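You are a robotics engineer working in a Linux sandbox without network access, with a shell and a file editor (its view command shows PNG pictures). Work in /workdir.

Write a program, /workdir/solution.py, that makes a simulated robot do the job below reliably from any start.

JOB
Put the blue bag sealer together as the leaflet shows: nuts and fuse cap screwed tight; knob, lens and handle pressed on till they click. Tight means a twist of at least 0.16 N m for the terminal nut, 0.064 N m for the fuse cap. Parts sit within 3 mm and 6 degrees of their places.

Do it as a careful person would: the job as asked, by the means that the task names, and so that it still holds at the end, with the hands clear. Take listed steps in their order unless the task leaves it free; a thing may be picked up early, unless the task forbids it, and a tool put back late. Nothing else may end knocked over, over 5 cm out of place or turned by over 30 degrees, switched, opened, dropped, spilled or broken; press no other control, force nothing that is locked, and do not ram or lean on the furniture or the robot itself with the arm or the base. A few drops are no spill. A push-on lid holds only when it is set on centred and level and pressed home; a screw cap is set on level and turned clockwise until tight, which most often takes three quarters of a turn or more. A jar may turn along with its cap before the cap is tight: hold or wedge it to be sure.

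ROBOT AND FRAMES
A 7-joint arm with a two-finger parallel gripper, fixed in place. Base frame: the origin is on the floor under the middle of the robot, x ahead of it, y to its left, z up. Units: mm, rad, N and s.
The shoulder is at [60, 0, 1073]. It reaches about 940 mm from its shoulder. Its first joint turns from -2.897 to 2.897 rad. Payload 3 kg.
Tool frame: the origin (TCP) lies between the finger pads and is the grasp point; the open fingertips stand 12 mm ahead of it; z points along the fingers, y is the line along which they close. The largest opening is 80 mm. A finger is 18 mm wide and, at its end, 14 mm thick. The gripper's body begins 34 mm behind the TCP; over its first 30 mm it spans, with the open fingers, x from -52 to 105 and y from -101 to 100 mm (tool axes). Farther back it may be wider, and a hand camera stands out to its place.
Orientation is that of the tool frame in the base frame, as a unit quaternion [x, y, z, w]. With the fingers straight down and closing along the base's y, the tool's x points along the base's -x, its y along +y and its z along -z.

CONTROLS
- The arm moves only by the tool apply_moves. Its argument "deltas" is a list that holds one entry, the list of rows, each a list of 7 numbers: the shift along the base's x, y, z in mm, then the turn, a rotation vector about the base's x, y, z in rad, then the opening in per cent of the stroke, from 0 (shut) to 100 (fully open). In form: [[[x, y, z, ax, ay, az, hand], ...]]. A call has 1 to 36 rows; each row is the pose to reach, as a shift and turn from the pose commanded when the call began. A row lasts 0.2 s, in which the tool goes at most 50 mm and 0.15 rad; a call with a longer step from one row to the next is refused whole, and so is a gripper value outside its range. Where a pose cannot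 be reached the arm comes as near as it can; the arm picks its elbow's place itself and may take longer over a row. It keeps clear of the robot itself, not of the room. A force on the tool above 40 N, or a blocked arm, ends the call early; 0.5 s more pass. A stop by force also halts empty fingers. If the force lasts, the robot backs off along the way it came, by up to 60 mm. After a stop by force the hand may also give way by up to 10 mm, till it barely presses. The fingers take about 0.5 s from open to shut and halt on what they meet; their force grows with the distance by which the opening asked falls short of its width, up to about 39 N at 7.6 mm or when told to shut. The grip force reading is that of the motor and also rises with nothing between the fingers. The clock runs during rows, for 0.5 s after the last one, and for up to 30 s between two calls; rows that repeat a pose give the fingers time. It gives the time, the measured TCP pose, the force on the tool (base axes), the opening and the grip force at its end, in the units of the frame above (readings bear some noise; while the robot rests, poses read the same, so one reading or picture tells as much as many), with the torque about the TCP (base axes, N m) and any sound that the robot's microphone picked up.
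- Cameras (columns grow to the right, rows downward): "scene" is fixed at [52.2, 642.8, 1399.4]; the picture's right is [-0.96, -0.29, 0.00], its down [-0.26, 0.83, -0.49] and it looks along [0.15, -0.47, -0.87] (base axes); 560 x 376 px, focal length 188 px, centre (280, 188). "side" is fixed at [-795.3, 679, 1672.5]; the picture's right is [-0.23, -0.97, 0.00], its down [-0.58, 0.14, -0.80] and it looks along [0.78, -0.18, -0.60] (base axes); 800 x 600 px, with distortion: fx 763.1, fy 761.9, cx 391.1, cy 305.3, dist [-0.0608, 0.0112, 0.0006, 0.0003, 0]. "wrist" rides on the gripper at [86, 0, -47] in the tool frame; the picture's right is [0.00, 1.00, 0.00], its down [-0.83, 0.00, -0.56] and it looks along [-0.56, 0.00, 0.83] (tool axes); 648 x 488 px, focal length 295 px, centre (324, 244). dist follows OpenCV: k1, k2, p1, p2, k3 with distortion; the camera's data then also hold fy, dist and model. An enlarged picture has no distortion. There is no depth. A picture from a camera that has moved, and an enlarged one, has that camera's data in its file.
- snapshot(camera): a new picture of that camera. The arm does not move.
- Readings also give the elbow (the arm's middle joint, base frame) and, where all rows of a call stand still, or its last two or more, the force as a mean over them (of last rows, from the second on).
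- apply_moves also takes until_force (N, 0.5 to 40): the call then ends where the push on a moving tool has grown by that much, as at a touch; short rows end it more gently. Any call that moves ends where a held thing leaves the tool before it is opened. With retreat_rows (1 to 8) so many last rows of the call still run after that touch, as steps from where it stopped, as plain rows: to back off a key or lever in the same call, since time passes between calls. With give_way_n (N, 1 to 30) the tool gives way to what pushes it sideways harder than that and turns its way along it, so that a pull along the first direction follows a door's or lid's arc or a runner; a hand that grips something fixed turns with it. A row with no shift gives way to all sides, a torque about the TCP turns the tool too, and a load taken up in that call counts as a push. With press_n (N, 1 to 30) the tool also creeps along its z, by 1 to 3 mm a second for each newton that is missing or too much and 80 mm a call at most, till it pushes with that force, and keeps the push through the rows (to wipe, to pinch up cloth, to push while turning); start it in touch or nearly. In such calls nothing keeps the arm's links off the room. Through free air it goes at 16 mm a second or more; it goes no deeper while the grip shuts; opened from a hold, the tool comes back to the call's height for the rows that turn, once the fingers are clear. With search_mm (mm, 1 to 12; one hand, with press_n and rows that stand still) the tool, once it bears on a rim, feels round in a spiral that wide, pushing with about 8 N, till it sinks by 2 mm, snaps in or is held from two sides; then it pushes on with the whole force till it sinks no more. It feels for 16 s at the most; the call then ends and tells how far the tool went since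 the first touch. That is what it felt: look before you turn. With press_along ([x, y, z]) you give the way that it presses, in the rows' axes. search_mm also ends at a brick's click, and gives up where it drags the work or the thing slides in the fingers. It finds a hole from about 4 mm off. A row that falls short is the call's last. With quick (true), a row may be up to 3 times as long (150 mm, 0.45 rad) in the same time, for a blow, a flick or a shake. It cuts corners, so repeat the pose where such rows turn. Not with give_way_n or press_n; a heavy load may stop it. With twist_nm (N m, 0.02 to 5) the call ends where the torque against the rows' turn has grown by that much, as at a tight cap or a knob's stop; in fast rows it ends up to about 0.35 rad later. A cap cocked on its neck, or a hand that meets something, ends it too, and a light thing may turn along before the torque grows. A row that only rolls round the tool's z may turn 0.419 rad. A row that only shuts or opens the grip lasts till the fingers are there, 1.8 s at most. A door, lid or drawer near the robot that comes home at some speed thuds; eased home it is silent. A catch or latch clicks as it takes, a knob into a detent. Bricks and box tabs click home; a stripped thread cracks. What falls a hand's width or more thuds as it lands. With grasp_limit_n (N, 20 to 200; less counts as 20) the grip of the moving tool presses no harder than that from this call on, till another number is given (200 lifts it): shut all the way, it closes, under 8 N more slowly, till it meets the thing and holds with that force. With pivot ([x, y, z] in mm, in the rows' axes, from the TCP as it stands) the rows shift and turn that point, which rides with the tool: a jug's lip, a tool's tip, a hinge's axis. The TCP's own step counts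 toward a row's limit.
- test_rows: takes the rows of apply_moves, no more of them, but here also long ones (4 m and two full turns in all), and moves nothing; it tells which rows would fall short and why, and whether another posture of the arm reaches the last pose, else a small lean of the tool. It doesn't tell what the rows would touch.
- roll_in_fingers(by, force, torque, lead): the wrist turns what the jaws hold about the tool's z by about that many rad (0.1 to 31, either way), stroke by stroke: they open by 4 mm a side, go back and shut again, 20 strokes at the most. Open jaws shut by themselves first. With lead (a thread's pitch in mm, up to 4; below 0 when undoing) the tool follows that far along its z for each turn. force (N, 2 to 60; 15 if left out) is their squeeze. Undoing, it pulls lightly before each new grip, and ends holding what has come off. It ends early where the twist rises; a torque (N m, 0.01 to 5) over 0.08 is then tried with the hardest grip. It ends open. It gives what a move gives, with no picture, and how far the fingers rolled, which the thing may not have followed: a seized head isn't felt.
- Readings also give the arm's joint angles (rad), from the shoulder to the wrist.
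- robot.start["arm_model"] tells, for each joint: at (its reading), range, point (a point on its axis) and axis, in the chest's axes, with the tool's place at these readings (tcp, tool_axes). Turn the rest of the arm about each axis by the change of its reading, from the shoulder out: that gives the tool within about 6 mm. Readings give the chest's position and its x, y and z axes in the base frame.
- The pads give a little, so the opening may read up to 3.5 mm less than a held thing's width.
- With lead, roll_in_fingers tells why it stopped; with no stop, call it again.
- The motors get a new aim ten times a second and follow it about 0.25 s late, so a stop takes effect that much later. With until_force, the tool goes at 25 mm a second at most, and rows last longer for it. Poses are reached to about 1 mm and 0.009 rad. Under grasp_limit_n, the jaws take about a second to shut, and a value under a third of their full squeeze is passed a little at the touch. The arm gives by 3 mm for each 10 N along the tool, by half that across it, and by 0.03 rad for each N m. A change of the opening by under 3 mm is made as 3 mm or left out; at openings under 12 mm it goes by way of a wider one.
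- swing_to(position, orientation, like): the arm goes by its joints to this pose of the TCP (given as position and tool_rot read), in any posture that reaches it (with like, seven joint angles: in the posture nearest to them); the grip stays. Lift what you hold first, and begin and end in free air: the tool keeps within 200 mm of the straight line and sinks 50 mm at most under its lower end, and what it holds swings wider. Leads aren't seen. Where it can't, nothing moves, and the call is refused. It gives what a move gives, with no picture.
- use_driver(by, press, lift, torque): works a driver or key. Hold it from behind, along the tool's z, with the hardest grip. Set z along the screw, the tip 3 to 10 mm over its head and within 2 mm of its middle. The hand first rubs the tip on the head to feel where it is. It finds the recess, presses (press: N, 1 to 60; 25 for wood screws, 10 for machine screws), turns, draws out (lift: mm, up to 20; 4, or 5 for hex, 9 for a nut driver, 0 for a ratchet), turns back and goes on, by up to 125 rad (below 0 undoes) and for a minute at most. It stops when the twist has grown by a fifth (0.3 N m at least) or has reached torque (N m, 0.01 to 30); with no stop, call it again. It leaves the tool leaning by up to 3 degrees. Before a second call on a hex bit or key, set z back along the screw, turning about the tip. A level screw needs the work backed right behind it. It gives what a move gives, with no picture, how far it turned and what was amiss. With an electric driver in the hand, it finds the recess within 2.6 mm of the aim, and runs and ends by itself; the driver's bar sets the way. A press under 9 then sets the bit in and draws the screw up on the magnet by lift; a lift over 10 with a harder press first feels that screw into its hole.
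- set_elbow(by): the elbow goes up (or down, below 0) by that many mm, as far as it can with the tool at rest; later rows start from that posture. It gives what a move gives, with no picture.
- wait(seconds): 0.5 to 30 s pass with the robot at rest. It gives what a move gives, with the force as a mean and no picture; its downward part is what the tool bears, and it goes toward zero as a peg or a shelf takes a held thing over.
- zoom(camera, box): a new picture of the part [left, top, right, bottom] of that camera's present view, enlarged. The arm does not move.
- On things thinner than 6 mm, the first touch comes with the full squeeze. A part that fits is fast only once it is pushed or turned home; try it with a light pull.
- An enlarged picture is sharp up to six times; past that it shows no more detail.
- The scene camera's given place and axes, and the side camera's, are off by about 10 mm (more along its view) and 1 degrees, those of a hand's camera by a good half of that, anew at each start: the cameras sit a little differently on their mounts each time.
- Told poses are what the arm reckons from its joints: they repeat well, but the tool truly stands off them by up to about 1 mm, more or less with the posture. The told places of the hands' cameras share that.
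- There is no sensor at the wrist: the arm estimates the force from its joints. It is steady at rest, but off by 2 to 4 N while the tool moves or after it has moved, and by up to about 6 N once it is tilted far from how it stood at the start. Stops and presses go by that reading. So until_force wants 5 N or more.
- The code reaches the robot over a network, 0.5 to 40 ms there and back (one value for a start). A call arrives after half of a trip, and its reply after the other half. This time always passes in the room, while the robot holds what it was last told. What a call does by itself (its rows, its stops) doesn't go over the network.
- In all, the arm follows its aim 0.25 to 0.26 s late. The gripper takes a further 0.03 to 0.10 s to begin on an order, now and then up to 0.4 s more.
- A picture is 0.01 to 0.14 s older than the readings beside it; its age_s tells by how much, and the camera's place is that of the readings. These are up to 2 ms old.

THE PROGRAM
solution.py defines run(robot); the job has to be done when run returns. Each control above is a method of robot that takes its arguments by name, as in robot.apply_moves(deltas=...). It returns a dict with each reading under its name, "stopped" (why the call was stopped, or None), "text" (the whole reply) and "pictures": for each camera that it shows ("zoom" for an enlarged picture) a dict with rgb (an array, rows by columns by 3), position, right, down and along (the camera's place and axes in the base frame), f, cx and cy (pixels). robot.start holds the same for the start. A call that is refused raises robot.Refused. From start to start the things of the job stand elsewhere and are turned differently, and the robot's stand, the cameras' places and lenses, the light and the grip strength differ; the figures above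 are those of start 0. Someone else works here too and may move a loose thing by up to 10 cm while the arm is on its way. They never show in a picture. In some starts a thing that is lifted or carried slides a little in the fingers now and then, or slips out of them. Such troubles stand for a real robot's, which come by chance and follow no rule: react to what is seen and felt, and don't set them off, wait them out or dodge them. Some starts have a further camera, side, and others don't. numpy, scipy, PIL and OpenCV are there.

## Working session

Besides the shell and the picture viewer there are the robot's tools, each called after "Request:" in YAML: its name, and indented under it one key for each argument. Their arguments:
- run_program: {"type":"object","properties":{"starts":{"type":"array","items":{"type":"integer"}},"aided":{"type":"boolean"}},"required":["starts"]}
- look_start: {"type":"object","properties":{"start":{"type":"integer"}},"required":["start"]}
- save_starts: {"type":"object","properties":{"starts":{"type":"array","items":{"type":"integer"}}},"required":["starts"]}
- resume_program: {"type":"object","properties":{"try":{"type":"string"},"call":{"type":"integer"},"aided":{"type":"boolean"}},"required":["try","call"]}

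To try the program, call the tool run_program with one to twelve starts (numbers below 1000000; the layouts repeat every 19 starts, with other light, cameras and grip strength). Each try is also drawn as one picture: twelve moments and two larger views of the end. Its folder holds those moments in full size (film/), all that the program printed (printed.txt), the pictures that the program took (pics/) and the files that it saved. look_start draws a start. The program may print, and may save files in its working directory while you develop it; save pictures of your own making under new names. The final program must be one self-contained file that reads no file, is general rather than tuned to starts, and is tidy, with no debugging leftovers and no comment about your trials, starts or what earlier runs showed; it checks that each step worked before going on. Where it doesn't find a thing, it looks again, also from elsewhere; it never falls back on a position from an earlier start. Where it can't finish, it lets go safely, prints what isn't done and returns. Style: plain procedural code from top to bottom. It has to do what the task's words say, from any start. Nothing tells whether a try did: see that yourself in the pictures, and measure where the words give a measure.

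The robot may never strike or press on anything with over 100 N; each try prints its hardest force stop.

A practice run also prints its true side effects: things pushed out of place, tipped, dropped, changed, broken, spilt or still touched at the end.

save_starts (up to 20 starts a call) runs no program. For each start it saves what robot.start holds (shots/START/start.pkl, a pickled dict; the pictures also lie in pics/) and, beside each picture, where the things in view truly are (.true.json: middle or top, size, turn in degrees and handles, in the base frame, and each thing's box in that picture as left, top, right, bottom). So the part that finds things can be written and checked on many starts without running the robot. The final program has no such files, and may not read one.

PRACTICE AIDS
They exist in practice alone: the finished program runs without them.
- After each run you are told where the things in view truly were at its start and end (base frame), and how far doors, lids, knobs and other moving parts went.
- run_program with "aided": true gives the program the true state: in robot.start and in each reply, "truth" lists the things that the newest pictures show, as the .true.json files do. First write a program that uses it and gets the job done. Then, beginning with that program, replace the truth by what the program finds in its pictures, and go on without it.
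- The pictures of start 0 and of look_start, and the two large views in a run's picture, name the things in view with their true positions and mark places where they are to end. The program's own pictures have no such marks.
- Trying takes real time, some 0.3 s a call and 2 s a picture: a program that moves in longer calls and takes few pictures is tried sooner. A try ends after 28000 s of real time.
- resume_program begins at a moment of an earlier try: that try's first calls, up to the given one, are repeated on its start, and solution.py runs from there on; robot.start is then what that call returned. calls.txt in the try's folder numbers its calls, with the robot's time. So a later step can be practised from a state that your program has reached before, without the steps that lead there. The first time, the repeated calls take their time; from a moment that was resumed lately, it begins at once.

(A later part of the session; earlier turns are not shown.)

```bash
cd /workdir && ls && wc -l src/*.py dev/*.py
```

```text
__pycache__
ba.pkl
ba.py
build.sh
dev
devfit.py
devlib.py
ed.py
m_case.py
m_fing.py
m_fing2.py
m_parts.py
meas.py
mont.py
pics
prep.py
py
rep.py
runs
scratch
shots
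show.py
solution.py
src
start0
summ.py
summ2.py
t_cal.py
t_find.py
truthlib.py
   50 src/10_geometry.py
  276 src/20_edges.py
  157 src/30_shapes.py
  108 src/32_calib.py
  133 src/34_finding.py
  134 src/36_hunting.py
  160 src/40_robot.py
   73 src/45_space.py
  164 src/50_survey.py
  170 src/60_fetch.py
  210 src/70_fitting.py
   55 src/80_main.py
   85 dev/common.py
   33 dev/exp1.py
   16 dev/exp2.py
   41 dev/exp3.py
   13 dev/exp4.py
   32 dev/exp5.py
   14 dev/skip.py
   23 dev/survey.py
 1947 total
```

```bash
cd /workdir && cat src/10_geometry.py src/20_edges.py
```

```text
import cv2
import numpy as np
from scipy.optimize import least_squares
from scipy.spatial.transform import Rotation


# ---------------------------------------------------------------- poses (4 x 4 matrices, mm and rad)

UP = np.array([0.0, 0.0, 1.0])


def pose(shift=(0, 0, 0), turn=(0, 0, 0)):
    T = np.eye(4)
    T[:3, :3] = Rotation.from_rotvec(turn).as_matrix()
    T[:3, 3] = shift
    return T


def level_pose(place, yaw):
    return pose(place, (0, 0, yaw))


def inverse(T):
    return np.linalg.inv(T)


def apply(T, points):
    return np.asarray(points, float) @ T[:3, :3].T + T[:3, 3]


def yaw_of(T):
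    return np.arctan2(T[1, 0], T[0, 0])


def turn_of(T):
    return Rotation.from_matrix(T[:3, :3]).as_rotvec()


def wrap(angle):
    return (angle + np.pi) % (2 * np.pi) - np.pi


def unit(vectors):
    return vectors / np.maximum(np.linalg.norm(vectors, axis=-1, keepdims=True), 1e-9)


def grid_of(*axes):
    return np.array(np.meshgrid(*axes)).reshape(len(axes), -1).T



# ---------------------------------------------------------------- outlines of shapes
# A shape is a list of edges ("line", "ring", "flank") and of solids that hide edges ("box", "rod").

def line(a, b):
    return [("line", np.array(a, float), np.array(b, float))]


def ring(centre, radius, axis=2):
    return [("ring", np.array(centre, float), radius, axis)]


def solid_box(low, high):
    return [("box", np.array(low, float), np.array(high, float))]


def solid_rod(foot, radius, length, axis=2):
    return [("rod", np.array(foot, float), radius, length, axis)]


def flank(foot, radius, length, axis=2):
    foot = np.array(foot, float)
    return [("flank", foot, foot + length * np.eye(3)[axis], radius)]


def rod(foot, radius, length, axis=2, bevel=(0, 0)):
    """A cylinder whose top is bevelled by (width, height)."""
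    top = np.array(foot, float) + length * np.eye(3)[axis]
    shape = flank(foot, radius, length - bevel[1], axis) + solid_rod(foot, radius, length - bevel[1], axis)
    shape += ring(foot, radius, axis) + ring(top - bevel[1] * np.eye(3)[axis], radius, axis)
    if bevel[1]:
        shape += ring(top, radius - bevel[0], axis) + solid_rod(foot, radius - bevel[0], length, axis)
    return shape


def block(low, high, fillet=0.0):
    """A box, with sharp or rounded edges."""
    low, high = np.array(low, float) + fillet, np.array(high, float) - fillet
    shape = [] if fillet else solid_box(low, high)
    for axis in range(3):
        if fillet:
            shape += solid_box(low - fillet * np.eye(3)[axis], high + fillet * np.eye(3)[axis])
        for first in (low, high):
            for second in (low, high):
                a = low.copy()
                a[(axis + 1) % 3], a[(axis + 2) % 3] = first[(axis + 1) % 3], second[(axis + 2) % 3]
                length = high[axis] - low[axis]
                shape += flank(a, fillet, length, axis) if fillet else line(a, a + length * np.eye(3)[axis])
    return shape


def outline(shape, eye, step):
    """Points on the edges as seen from the eye, their directions and the number of their edge."""
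    points, ways, owners = [], [], []
    for number, (kind, start, *rest) in enumerate(shape):
        if kind == "ring":
            radius, axis = rest
            count = max(12, int(2 * np.pi * radius / step))
            angle = (np.arange(count) + 0.5) * 2 * np.pi / count
            a, b = np.eye(3)[(axis + 1) % 3], np.eye(3)[(axis + 2) % 3]
            P = start + radius * (np.outer(np.cos(angle), a) + np.outer(np.sin(angle), b))
            D = np.outer(-np.sin(angle), a) + np.outer(np.cos(angle), b)
        elif kind in ("line", "flank"):
            span = rest[0] - start
            count = int(np.clip(np.linalg.norm(span) / step, 2, 50))
            P = start + np.outer((np.arange(count) + 0.5) / count, span)
            way = unit(span)
            if kind == "flank":
                toward = eye - start - way * ((eye - start) @ way)
                sine = min(rest[1] / np.linalg.norm(toward), 0.99)
                ahead, aside = unit(toward) * sine, np.cross(way, unit(toward)) * np.sqrt(1 - sine ** 2)
                P = np.vstack([P + rest[1] * (ahead + aside), P + rest[1] * (ahead - aside)])
            D = np.tile(way, (len(P), 1))
        else:
            continue
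        points.append(P)
        ways.append(D)
        owners.append(np.full(len(P), number))
    return np.vstack(points), np.vstack(ways), np.concatenate(owners)


def surface_points(shape, step=3.0):
    """Points all over the solids of the shape."""
    clouds = []
    for kind, start, *rest in shape:
        if kind not in ("box", "rod"):
            continue
        across = np.arange(3) != rest[2] if kind == "rod" else np.zeros(3, bool)
        low, high = start - rest[0] * across, start + np.where(across, *rest[:2]) if kind == "rod" else rest[0]
        points = grid_of(*(np.linspace(a, b, 2 + int((b - a) / step)) for a, b in zip(low, high)))
        points = points[((points == low) | (points == high)).any(axis=1)]
        outward = (points - start) * across
        excess = np.maximum(np.linalg.norm(outward, axis=1, keepdims=True) - rest[0], 0)
        clouds.append(points - excess * unit(outward))
    points = np.vstack(clouds)
    return points[np.unique(np.round(points / 2), axis=0, return_index=True)[1]]


def hidden(shape, points, eye, margin):
    """Which points have a solid of the shape, grown by the margin, between them and the eye."""
    rays = eye - points
    rays = np.where(np.abs(rays) < 1e-9, 1e-9, rays)
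    covered = np.zeros(len(points), bool)
    for kind, start, *rest in shape:
        if kind == "box":
            a, b = (start - margin - points) / rays, (rest[0] + margin - points) / rays
            near, far = np.minimum(a, b).max(axis=1), np.maximum(a, b).min(axis=1)
        elif kind == "rod":
            radius, length, axis = rest
            across = [(axis + 1) % 3, (axis + 2) % 3]
            offset, ray = (points - start)[:, across], rays[:, across]
            square, mixed = (ray ** 2).sum(axis=1), (offset * ray).sum(axis=1)
            root = np.sqrt(np.maximum(mixed ** 2 - square * ((offset ** 2).sum(axis=1) - (radius + margin) ** 2), 0))
            a = (start[axis] - margin - points[:, axis]) / rays[:, axis]
            b = (start[axis] + length + margin - points[:, axis]) / rays[:, axis]
            near = np.maximum((-mixed - root) / square, np.minimum(a, b))
            far = np.minimum((-mixed + root) / square, np.maximum(a, b))
        else:
            continue
        covered |= (far > np.maximum(near, 0)) & (near < 1)
    return covered


# ---------------------------------------------------------------- fitting a shape to pictures
# A view holds a picture ("rgb", with "tones" for edges and "colours"), its lens ("f", "centre"), the camera's
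# pose ("camera") and the shapes that may stand in the way ("screens": pairs of shape and pose).

def tones_of(rgb):
    red, green, blue = cv2.split(cv2.GaussianBlur(rgb.astype(np.float32), (0, 0), 0.8))
    return cv2.merge([(red + 2 * green + blue) / 4, 0.8 * (red - green), 0.7 * (blue - green)])


def colours_of(rgb):
    red, green, blue = cv2.split(np.log(cv2.GaussianBlur(rgb.astype(np.float32), (0, 0), 1.0) + 4))
    colours = cv2.merge([green, red - green, blue - green])
    tint = np.linalg.norm(colours[::4, ::4, 1:], axis=2)
    return colours - np.median(colours[::4, ::4][tint <= max(0.3, np.percentile(tint, 10))], axis=0)


def project(view, points):
    local = apply(inverse(view["camera"]), points)
    depth = np.maximum(local[..., 2:], 1.0)
    return local[..., :2] / depth * view["f"] + view["centre"]


def in_picture(view, pixels, border=4):
    height, width = view["rgb"].shape[:2]
    return ((pixels > border) & (pixels < (width - 1 - border, height - 1 - border))).all(axis=-1)


def sample(image, pixels):
    pixels = np.asarray(pixels, np.float32)
    values = cv2.remap(image, pixels.reshape(len(pixels), -1, 2), None, cv2.INTER_LINEAR,
                       borderMode=cv2.BORDER_REPLICATE)
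    return values.reshape(pixels.shape[:-1] + image.shape[2:])


def seen_edges(view, shape, T, step, screens=()):
    """The shape's visible edge points (in its own frame), their pixels, and the edges' normals there."""
    eye = view["camera"][:3, 3]
    own_eye = apply(inverse(T), eye)
    points, ways, owners = outline(shape, own_eye, step)
    placed = apply(T, points)
    pixels = project(view, placed)
    along = project(view, apply(T, points + 0.1 * ways)) - pixels
    scale = view["f"] / np.linalg.norm(placed - eye, axis=1)
    keep = in_picture(view, pixels) & (np.linalg.norm(along, axis=1) > 0.02 * scale)
    keep &= ~hidden(shape, points, own_eye, -0.12)
    for other, place in list(view["screens"]) + list(screens):
        back = inverse(place)
        keep &= ~hidden(other, apply(back, placed), apply(back, eye), 0.0)
    along = unit(along[keep])
    return {"view": view, "points": points[keep], "pixels": pixels[keep], "owners": owners[keep],
            "normals": np.c_[-along[:, 1], along[:, 0]], "scale": scale[keep]}


def contrast_across(edges, reach):
    """The picture's contrast at whole-pixel offsets of -reach to reach across each edge point."""
    normals = edges["normals"][:, None, None, :]
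    offsets = np.arange(-reach - 1, reach + 2)[None, :, None, None]
    sideways = np.array([-2.0, -1.0, 0.0, 1.0, 2.0])[None, None, :, None] * normals[..., ::-1] * (1, -1)
    profile = sample(edges["view"]["tones"], edges["pixels"][:, None, None, :] + offsets * normals + sideways)
    profile = profile.mean(axis=2)
    return np.linalg.norm(profile[:, 2:] - profile[:, :-2], axis=2) / 2


def edge_candidates(edges, reach):
    """The three most marked edges across each point: their offsets in pixels and their weights."""
    contrast = contrast_across(edges, reach + 1)
    before, middle, after = contrast[:, :-2], contrast[:, 1:-1], contrast[:, 2:]
    floor = np.maximum(1.5, 0.2 * middle.max(axis=1, keepdims=True))
    strength = np.where((middle >= before) & (middle > after) & (middle > floor), middle, 0)
    offsets = np.arange(-reach, reach + 1) + 0.5 * (after - before) / np.maximum(2 * middle - before - after, 1e-6)
    best = np.argsort(-strength, axis=1)[:, :3]
    strength = np.take_along_axis(strength, best, axis=1)
    return np.take_along_axis(offsets, best, axis=1), strength ** 2 / (strength ** 2 + 16.0)


def edge_motion(edges, T):
    """Pixels that each edge point moves across its edge per mm and rad of the shape's own motion."""
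    motion = []
    for change in np.diag([0.1, 0.1, 0.1, 1e-3, 1e-3, 1e-3]):
        moved = project(edges["view"], apply(T @ pose(change[:3], change[3:]), edges["points"]))
        motion.append(((moved - edges["pixels"]) * edges["normals"]).sum(axis=1) / change.sum())
    return np.array(motion).T


def fit(shape, start, views, freedom, reach=2.0, step=1.5, screens=(), ends=0.0):
    """Moves the shape onto the edges in the views. Freedom is the expected error of the start pose
    along and about the shape's own axes, reach the distance in mm over which edges attract it.
    Returns the pose and the share of the outline that lies on an edge, in which the edges across
    the shape's x axis count more by the weight "ends"."""
    T, share = start, 0.0
    stiffness = 1 / np.maximum(np.array(freedom, float), 1e-6) ** 2
    for width in np.geomspace(reach, 0.25, 5):
        found = []
        for view in views:
            edges = seen_edges(view, shape, T, step, screens)
            if len(edges["points"]):
                spread = np.maximum(width * edges["scale"], 1.0)
                found.append((*edge_candidates(edges, int(1.5 * np.median(spread)) + 2), edge_motion(edges, T),
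                              spread, np.hypot(0.6, 0.15 * edges["scale"])))
        if not found:
            return start, 0.0
        offsets, strength, motion, spread, noise = (np.concatenate(part) for part in zip(*found))
        gone = inverse(start) @ T
        gone, change = np.r_[gone[:3, 3], turn_of(gone)], np.zeros(6)
        for _ in range(6):
            gap = offsets - (motion @ change)[:, None]
            weight = strength * np.exp(-(gap / spread[:, None]) ** 2)
            weight /= (weight.sum(axis=1, keepdims=True) + 0.2) * (4 * noise[:, None] ** 2)
            change = np.linalg.solve(motion.T @ (motion * weight.sum(axis=1)[:, None]) + np.diag(stiffness),
                                     motion.T @ (weight * offsets).sum(axis=1) - stiffness * gone)
        T = T @ pose(change[:3], change[3:])
        across = motion[:, 0] ** 2 / np.maximum((motion[:, :3] ** 2).sum(axis=1), 1e-9)
        share = float(np.average((strength * (np.abs(gap) < 1.5 * noise[:, None])).max(axis=1), weights=1 + ends * across))
    return T, share


def fit_near_or_far(shape, near, far, view, freedom, screens, step=1.5):
    """Fits the shape from the pose that is expected and from another one, which has to do clearly better."""
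    fits = [fit(shape, start, [view], freedom, step=step, screens=screens) for start in (near, far)]
    return fits[1] if fits[1][1] > max(fits[0][1] + 0.08, 0.45) else fits[0]


def edge_field(tones, spread):
    """How clearly edges run, and which way (as a doubled angle), within about so many pixels of each pixel."""
    tones = cv2.GaussianBlur(tones, (0, 0), 0.5 + 0.25 * spread)
    dx, dy = (cv2.Sobel(tones, cv2.CV_32F, *order, scale=(1 + 0.4 * spread) / 8) for order in ((1, 0), (0, 1)))
    xx, yy, xy = (cv2.GaussianBlur(product.sum(axis=2), (0, 0), 0.6 * spread) for product in (dx * dx, dy * dy, dx * dy))
    return np.dstack([xx - yy, 2 * xy]) / (xx + yy + 12.0)[..., None]


def scan(shape, start, views, span, cell, turns=((0, 0, 0),), screens=(), frame=None):
    """Tries the shape on a grid of shifts up to span, for each of the turns, and returns the best pose.
    Shifts and turns are along and about the frame's axes, or else the shape's own."""
    frame = start if frame is None else frame
    axes = [np.arange(-np.ceil(half / cell), np.ceil(half / cell) + 1) * cell for half in span]
    shifts = grid_of(*axes) @ frame[:3, :3].T
    fields, best = {}, (-np.inf, start)
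    for turn in turns:
        T, score = frame @ pose(turn=turn) @ inverse(frame) @ start, np.zeros(len(shifts))
        for number, view in enumerate(views):
            edges = seen_edges(view, shape, T, 1.5, screens)
            if len(edges["points"]) < 8:
                continue
            if number not in fields:
                fields[number] = edge_field(view["tones"], max(1.0, 0.6 * cell * np.median(edges["scale"])))
            some = slice(None, None, 1 + len(edges["points"]) // 250)
            across, along = edges["normals"][some].T
            pixels = project(view, apply(T, edges["points"][some])[:, None] + shifts)
            field = sample(fields[number], pixels) * in_picture(view, pixels)[..., None]
            score += (field[..., 0].T @ (across ** 2 - along ** 2) + field[..., 1].T @ (2 * across * along)) / len(across)
        if score.max() > best[0]:
            best = (score.max(), pose(shifts[score.argmax()]) @ T)
    return best[1]
```

```bash
cd /workdir && cat src/30_shapes.py src/32_calib.py
```

```text
# ---------------------------------------------------------------- the sealer's parts
# The case's frame: x from the hinge to the free end, y from the controls to the back, z up from the counter.
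# Every part has its origin in the middle of its underside; the hinge pin in the middle of its head.

STROKE = 80.0
DECK = 60.0
STRIP_Y = 12.0
STUD_X = (-75.0, 145.0)
STRIP_X = 35.0
RAIL_Y = (STRIP_Y + 21.5, STRIP_Y - 21.5)
CONTROL_Y = -36.0
FUSE_X, TIMER_X, LAMP_X = -60.0, 35.0, 115.0
HINGE_X, HINGE_Z = -138.0, 96.0
TAB_X = 109.8
RIM = 13.0


def case_shape():
    shape = block((-165, -52.5, 5), (165, 52.5, DECK + 0.2), 4.2)
    for x in STUD_X:
        shape += rod((x, STRIP_Y, DECK), 2.8, 20, bevel=(0.8, 0.8))
    for x in (STRIP_X - 60, STRIP_X + 60):
        for y in RAIL_Y:
            shape += rod((x, y, DECK), 1.95, 12.1, bevel=(0.8, 0.8))
    shape += rod((FUSE_X, CONTROL_Y, DECK + 0.2), 7.5, 18) + ring((FUSE_X, CONTROL_Y, DECK + 18.2), 4.5)
    shape += ring((TIMER_X, CONTROL_Y, DECK + 2.2), 7) + rod((TIMER_X, CONTROL_Y, DECK + 2.2), 2.9, 10.9, bevel=(0.8, 0.8))
    shape += ring((LAMP_X, CONTROL_Y, DECK + 1.1), 9.1) + rod((LAMP_X, CONTROL_Y, DECK + 1.1), 4, 8.8, bevel=(1, 1))
    for y in (STRIP_Y - 22.7, STRIP_Y + 18.9):
        shape += block((HINGE_X - 19.9, y, DECK + 0.2), (HINGE_X + 19.9, y + 3.8, 110))
        shape += ring((HINGE_X, y, HINGE_Z), 3.75, 1)
    return shape + solid_box((HINGE_X - 18, STRIP_Y - 19, DECK), (HINGE_X + 18, STRIP_Y + 19, 82))


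def drilled_strip(length, width, height, pitch, bore):
    return (block((-length / 2, -width / 2, 0), (length / 2, width / 2, height))
            + ring((-pitch / 2, 0, height), bore / 2) + ring((pitch / 2, 0, height), bore / 2))


def element_shape():
    shape = block((-102, -3, 0), (102, 3, 1))
    for x in (-110, 110):
        shape += block((x - 8, -8, 0), (x + 8, 8, 1)) + ring((x, 0, 1), 3.5)
    return shape


def arm_shape():
    return (block((-149.8, -17.9, 0), (-126.2, 17.9, 35)) + block((-126.2, -18, 15), (150, 18, 35), 2.3)
            + ring((HINGE_X, -17.9, 25), 3.6, 1) + ring((HINGE_X, 17.9, 25), 3.6, 1)
            + block((TAB_X - 12, -6, 35), (TAB_X + 12, 6, 42.7)) + solid_box((-57, -5.5, 0), (126, 5.5, 15)))


def pin_shape():
    return ring((0, -7.5, 0), 6.5, 1) + rod((0, -5.2, 0), 8, 12.7, 1) + rod((0, 7.5, 0), 3, 56, 1, bevel=(1.6, 3.7))


def tray_shape(half_length):
    shape = solid_box((-half_length, -115, 3), (half_length, 115, 4))
    for side in (-1, 1):
        shape += line((side * (half_length - 0.4), -105, RIM), (side * (half_length - 0.4), 105, RIM))
        shape += line((10 - half_length, side * 114.8, RIM), (half_length - 10, side * 114.8, RIM))
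        shape += solid_box((side * (half_length - 1.5) - 1.5, -115, 4), (side * (half_length - 1.5) + 1.5, 115, RIM))
        shape += solid_box((-half_length, side * 113.5 - 1.5, 4), (half_length, side * 113.5 + 1.5, RIM))
    return shape


SHAPES = {
    "case": case_shape(),
    "bar": drilled_strip(240, 22, 8, 220, 7.2),
    "element": element_shape(),
    "nut": rod((0, 0, 3), 11.55, 10) + ring((0, 0, 13), 3.3) + rod((0, 0, 0), 7, 3) + ring((0, 0, 0), 3.3),
    "cover": block((-95, -14.2, 0), (95, 14.2, 9.7)),
    "rail": drilled_strip(159.8, 13, 9, 120, 5.6),
    "fuse": rod((0, 0, 0), 3.1, 32, bevel=(0.5, 0.5)) + ring((0, 0, 26.3), 3.1) + ring((0, 0, 5.7), 3.1),
    "cap": rod((0, 0, 0), 11.65, 26.9, bevel=(1.15, 2.5)) + ring((0, 0, 0), 8.2),
    "knob": rod((0, 0, 0), 12.5, 17, bevel=(1.5, 5)) + ring((0, 0, 0), 3.4),
    "lens": rod((0, 0, 0), 8.5, 13.2, bevel=(1.0, 3.5)) + solid_rod((0, 0, 0), 5, 14.8) + ring((0, 0, 0), 4.4),
    "arm": arm_shape(),
    "pin": pin_shape(),
    "handle": block((-36.1, -23, 0), (36.1, 23, 14.2)) + block((-36.1, -23.2, 9), (36.1, 23.2, 19.4), 5),
    "tray": tray_shape(105),
    "rack": tray_shape(140) + solid_box((-54, -100, 4), (-46, 100, 12)) + solid_box((46, -100, 4), (54, 100, 12)),
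    "stand": block((-9.7, -9.7, 0), (9.7, 9.7, 12.5), 0.8),
}

BODIES = {name: surface_points(shape) for name, shape in SHAPES.items()}
MIDDLES = {name: (body.min(axis=0) + body.max(axis=0)) / 2 for name, body in BODIES.items()}
REVERSIBLE = ("bar", "element", "rail", "fuse")
LONG = ("bar", "element", "cover", "rail", "arm")

# The turn about its upright after which a thing looks the same; 0 for round things.
PERIODS = {"case": 2 * np.pi, "arm": 2 * np.pi, "pin": 2 * np.pi, "stand": np.pi / 2,
           "bar": np.pi, "element": np.pi, "cover": np.pi, "rail": np.pi, "handle": np.pi,
           "tray": np.pi, "rack": np.pi, "nut": 0, "fuse": 0, "cap": 0, "knob": 0, "lens": 0}

# Colours against the picture's grey, as the middle and spread of log green, log red/green and log blue/green.
COLOURS = {
    "blue": ((0.1, -0.35, 0.35), (0.8, 0.2, 0.17)),
    "pale": ((0.8, 0.0, 0.03), (0.5, 0.13, 0.17)),
    "steel": ((0.5, 0.0, 0.03), (0.9, 0.13, 0.17)),
    "grey": ((0.2, -0.03, 0.05), (0.5, 0.12, 0.12)),
    "black": ((-0.7, -0.03, 0.06), (0.5, 0.14, 0.14)),
    "tan": ((0.4, 0.24, -0.32), (0.7, 0.12, 0.14)),
    "copper": ((-0.2, 0.5, -0.48), (0.9, 0.16, 0.2)),
    "brass": ((0.2, 0.25, -1.0), (0.9, 0.18, 0.35)),
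    "red": ((-0.8, 1.4, 0.0), (0.9, 0.5, 0.35)),
}

# What a thing shows from above: colour, height, and patches (x, y, half length, half width, corner radius).
FACES = {
    "case": ("blue", DECK, [(0, 0, 165, 52, 4)]),
    "bar": ("pale", 8, [(0, 0, 120, 11, 1)]),
    "element": ("copper", 1, [(-110, 0, 8, 8, 1), (110, 0, 8, 8, 1)]),
    "nut": ("brass", 13, [(0, 0, 11.5, 11.5, 11.5)]),
    "cover": ("tan", 9.7, [(0, 0, 95, 14, 1)]),
    "rail": ("pale", 9, [(0, 0, 80, 6.5, 1)]),
    "fuse": ("steel", 32, [(0, 0, 3.1, 3.1, 3.1)]),
    "cap": ("black", 26, [(0, 0, 11.5, 11.5, 11.5)]),
    "knob": ("pale", 16, [(0, 0, 12, 12, 12)]),
    "lens": ("red", 11, [(0, 0, 8.5, 8.5, 8.5)]),
    "arm": ("blue", 35, [(0, 0, 150, 18, 2)]),
    "pin": ("black", 0, [(0, 0, 8, 7.5, 2)]),
    "handle": ("black", 16, [(0, 0, 36, 23, 2)]),
    "tray": ("grey", RIM, [(0, 0, 104.6, 114.8, 12)]),
    "rack": ("grey", RIM, [(0, 0, 139.6, 114.8, 12)]),
    "stand": ("tan", 12.5, [(0, 0, 9.7, 9.7, 1)]),
}


def pad_edges(width):
    shape = []
    for side in (-1, 1):
        inner, rear, joint, outer = (side * (width / 2 + depth) for depth in (1.5, 8.4, 9.33, 14.15))
        shape += line((9, joint, -5), (9, joint, 6)) + line((9, inner, -5.86), (9, joint, -5.86))
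        shape += line((9, inner, 9.47), (9, outer, 9.47))
        shape += line((8, rear, -5.86), (-8, rear, -5.67)) + line((-9, inner, -5.67), (-9, rear, -5.67))
    return shape


def finger_shape(width):
    shape = []
    for side in (-1, 1):
        for inner, outer, half, back, front in ((0.3, 14.5, 9.8, -7, 11.5), (5, 20, 11, -20, -6), (10, 30, 12, -45, -16)):
            y = sorted((side * (width / 2 + inner), side * (width / 2 + outer)))
            shape += solid_box((-half, y[0], back), (half, y[1], front))
    return shape


def free_of_fingers(view):
    """A mask of the picture that leaves the fingers out."""
    mask = np.full(view["rgb"].shape[:2], 255, np.uint8)
    fingers, tool = view["screens"][0]
    for _, low, high in fingers:
        corners = grid_of(*np.c_[low - 2, high + 2])
        cv2.fillConvexPoly(mask, cv2.convexHull(project(view, apply(tool, corners)).astype(np.int32)), 0)
    return mask


# ---------------------------------------------------------------- the counter's height and the camera's mount

def plan_view(view, frame, low, high, cell, layer="rgb"):
    """The picture redrawn as seen square on to the frame's x-y plane, and where it has anything to show."""
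    x, y = np.meshgrid(np.arange(low[0], high[0], cell), np.arange(low[1], high[1], cell))
    points = apply(frame, np.dstack([x, y, np.zeros_like(x)]))
    pixels = project(view, points)
    shown = in_picture(view, pixels) & (apply(inverse(view["camera"]), points)[..., 2] > 20)
    shown &= sample(view["free"], pixels) > 254
    return sample(view[layer], pixels), shown


def texture_of(rgb):
    grey = np.log(cv2.cvtColor(rgb, cv2.COLOR_RGB2GRAY).astype(np.float32) + 8)
    grey = cv2.GaussianBlur(grey, (0, 0), 0.8) - cv2.GaussianBlur(grey, (0, 0), 12)
    return np.clip(128 + 200 * grey, 0, 255).astype(np.uint8)


def rays_through(view, pixels):
    local = np.c_[(np.asarray(pixels) - view["centre"]) / view["f"], np.ones(len(pixels))]
    return unit(local @ view["camera"][:3, :3].T)


def matched_points(first, second):
    """The places of the marks that both views show."""
    finder = cv2.SIFT_create(3000, contrastThreshold=0.02)
    (keys_a, marks_a), (keys_b, marks_b) = (finder.detectAndCompute(texture_of(view["rgb"]), view["free"])
                                            for view in (first, second))
    if min(len(keys_a), len(keys_b)) < 10:
        return np.zeros((0, 3))
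    pairs = [a for a, b in cv2.BFMatcher().knnMatch(marks_a, marks_b, k=2) if a.distance < 0.75 * b.distance]
    rays_a = rays_through(first, np.reshape([keys_a[pair.queryIdx].pt for pair in pairs], (-1, 2)))
    rays_b = rays_through(second, np.reshape([keys_b[pair.trainIdx].pt for pair in pairs], (-1, 2)))
    base, across = second["camera"][:3, 3] - first["camera"][:3, 3], np.cross(rays_a, rays_b)
    depth = (np.cross(base, rays_b) * across).sum(axis=1) / np.maximum((across ** 2).sum(axis=1), 1e-9)
    sound = (np.abs(unit(across) @ base) < 3) & (depth > 150) & (depth < 750)
    return first["camera"][:3, 3] + depth[sound, None] * rays_a[sound]


def counter_height(points):
    """The height, well above the floor, at which most of the points lie."""
    heights = points[points[:, 2] > 300, 2]
    if len(heights) < 20:
        return None
    commonest = heights[np.argmax((np.abs(heights[:, None] - heights) < 8).sum(axis=1))]
    return float(np.median(heights[np.abs(heights - commonest) < 12]))


def backdrop_points(marks):
    """Points all over the leaflet that leans behind the case and the things beside it, from marks in the case's frame."""
    x, y, z = marks[((marks > (0, 70, 20)) & (marks < (430, 350, 300))).all(axis=1)].T
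    usual = np.array([80.0, 0.0, 0.58])
    plane = least_squares(lambda p: np.r_[p[0] + p[1] * x + p[2] * z - y, (p - usual) * (0.01, 20, 20)],
                          usual, loss="soft_l1", f_scale=2.0).x
    x, z = grid_of(np.arange(0, 450, 8), np.arange(24, 260, 4)).T
    return np.vstack([np.c_[x, plane[0] + plane[1] * x + plane[2] * z, z],
                      grid_of(np.arange(-200, 0, 8), [160], np.arange(0, 220, 8))])


def counter_matches(views, frame, low, high):
    """Marks on the counter that two views share: the views' numbers and the rays in each camera's frame."""
    plans = [plan_view(view, frame, low, high, 1.0) for view in views]
    plans = [(texture_of(rgb), cv2.erode(shown.astype(np.uint8), np.ones((25, 25)))) for rgb, shown in plans]
    matches = []
    for i, (image_a, shown_a) in enumerate(plans):
        for j, (image_b, shown_b) in enumerate(plans[:i]):
            here = cv2.goodFeaturesToTrack(cv2.GaussianBlur(image_a, (0, 0), 1.5), 1000, 0.004, 10,
                                           mask=shown_a & shown_b, blockSize=9)
            if here is None:
                continue
            there = cv2.calcOpticalFlowPyrLK(image_a, image_b, here, None, winSize=(25, 25), maxLevel=2)[0]
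            back = cv2.calcOpticalFlowPyrLK(image_b, image_a, there, None, winSize=(25, 25), maxLevel=2)[0]
            for a, b, c in zip(here[:, 0], there[:, 0], back[:, 0]):
                if np.linalg.norm(c - a) > 0.3 or np.linalg.norm(b - a) > 40:
                    continue
                patches = cv2.getRectSubPix(image_a, (25, 25), a), cv2.getRectSubPix(image_b, (25, 25), b)
                if cv2.matchTemplate(*patches, cv2.TM_CCOEFF_NORMED)[0, 0] > 0.85:
                    rays = [apply(inverse(views[k]["camera"]) @ frame, (*(spot + low), 0)) for k, spot in ((i, a), (j, b))]
                    matches.append([i, j, *rays[0], *rays[1]])
    return np.array(matches).reshape(-1, 8)


def mount_by_fingers(views, told_mount):
    """The camera's place on the hand, from where it sees the open fingers."""
    views = [dict(view, camera=told_mount, screens=[]) for view in views]
    pads = scan(pad_edges(STROKE), np.eye(4), views, (24, 18, 24), 1.5)
    pads, share = fit(pad_edges(STROKE), pads, views, (3, 3, 3, 0.02, 0.02, 0.02), reach=1.5, step=0.7)
    return inverse(pads) @ told_mount if share > 0.5 else told_mount


def mount_by_counter(views, matches, mount, height):
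    """Turns the mount about the TCP and shifts the counter until the views agree on the counter's marks."""
    tools = np.array([view["tool"] for view in views])

    def misfit(values):
        cameras = tools @ pose(turn=values[:3] / 1000) @ mount
        spots = []
        for numbers, rays in ((matches[:, 0], matches[:, 2:5]), (matches[:, 1], matches[:, 5:])):
            chosen = cameras[numbers.astype(int)]
            rays = np.einsum("nij,nj->ni", chosen[:, :3, :3], rays)
            spots.append(chosen[:, :2, 3] + rays[:, :2] * ((values[3] - chosen[:, 2, 3]) / rays[:, 2])[:, None])
        return np.r_[(spots[0] - spots[1]).ravel(), values[:3] / 10]

    values = np.array([0, 0, 0, height])
    for scale in (4.0, 1.5, 0.5):
        values = least_squares(misfit, values, loss="cauchy", f_scale=scale).x
    return pose(turn=values[:3] / 1000) @ mount, values[3]
```

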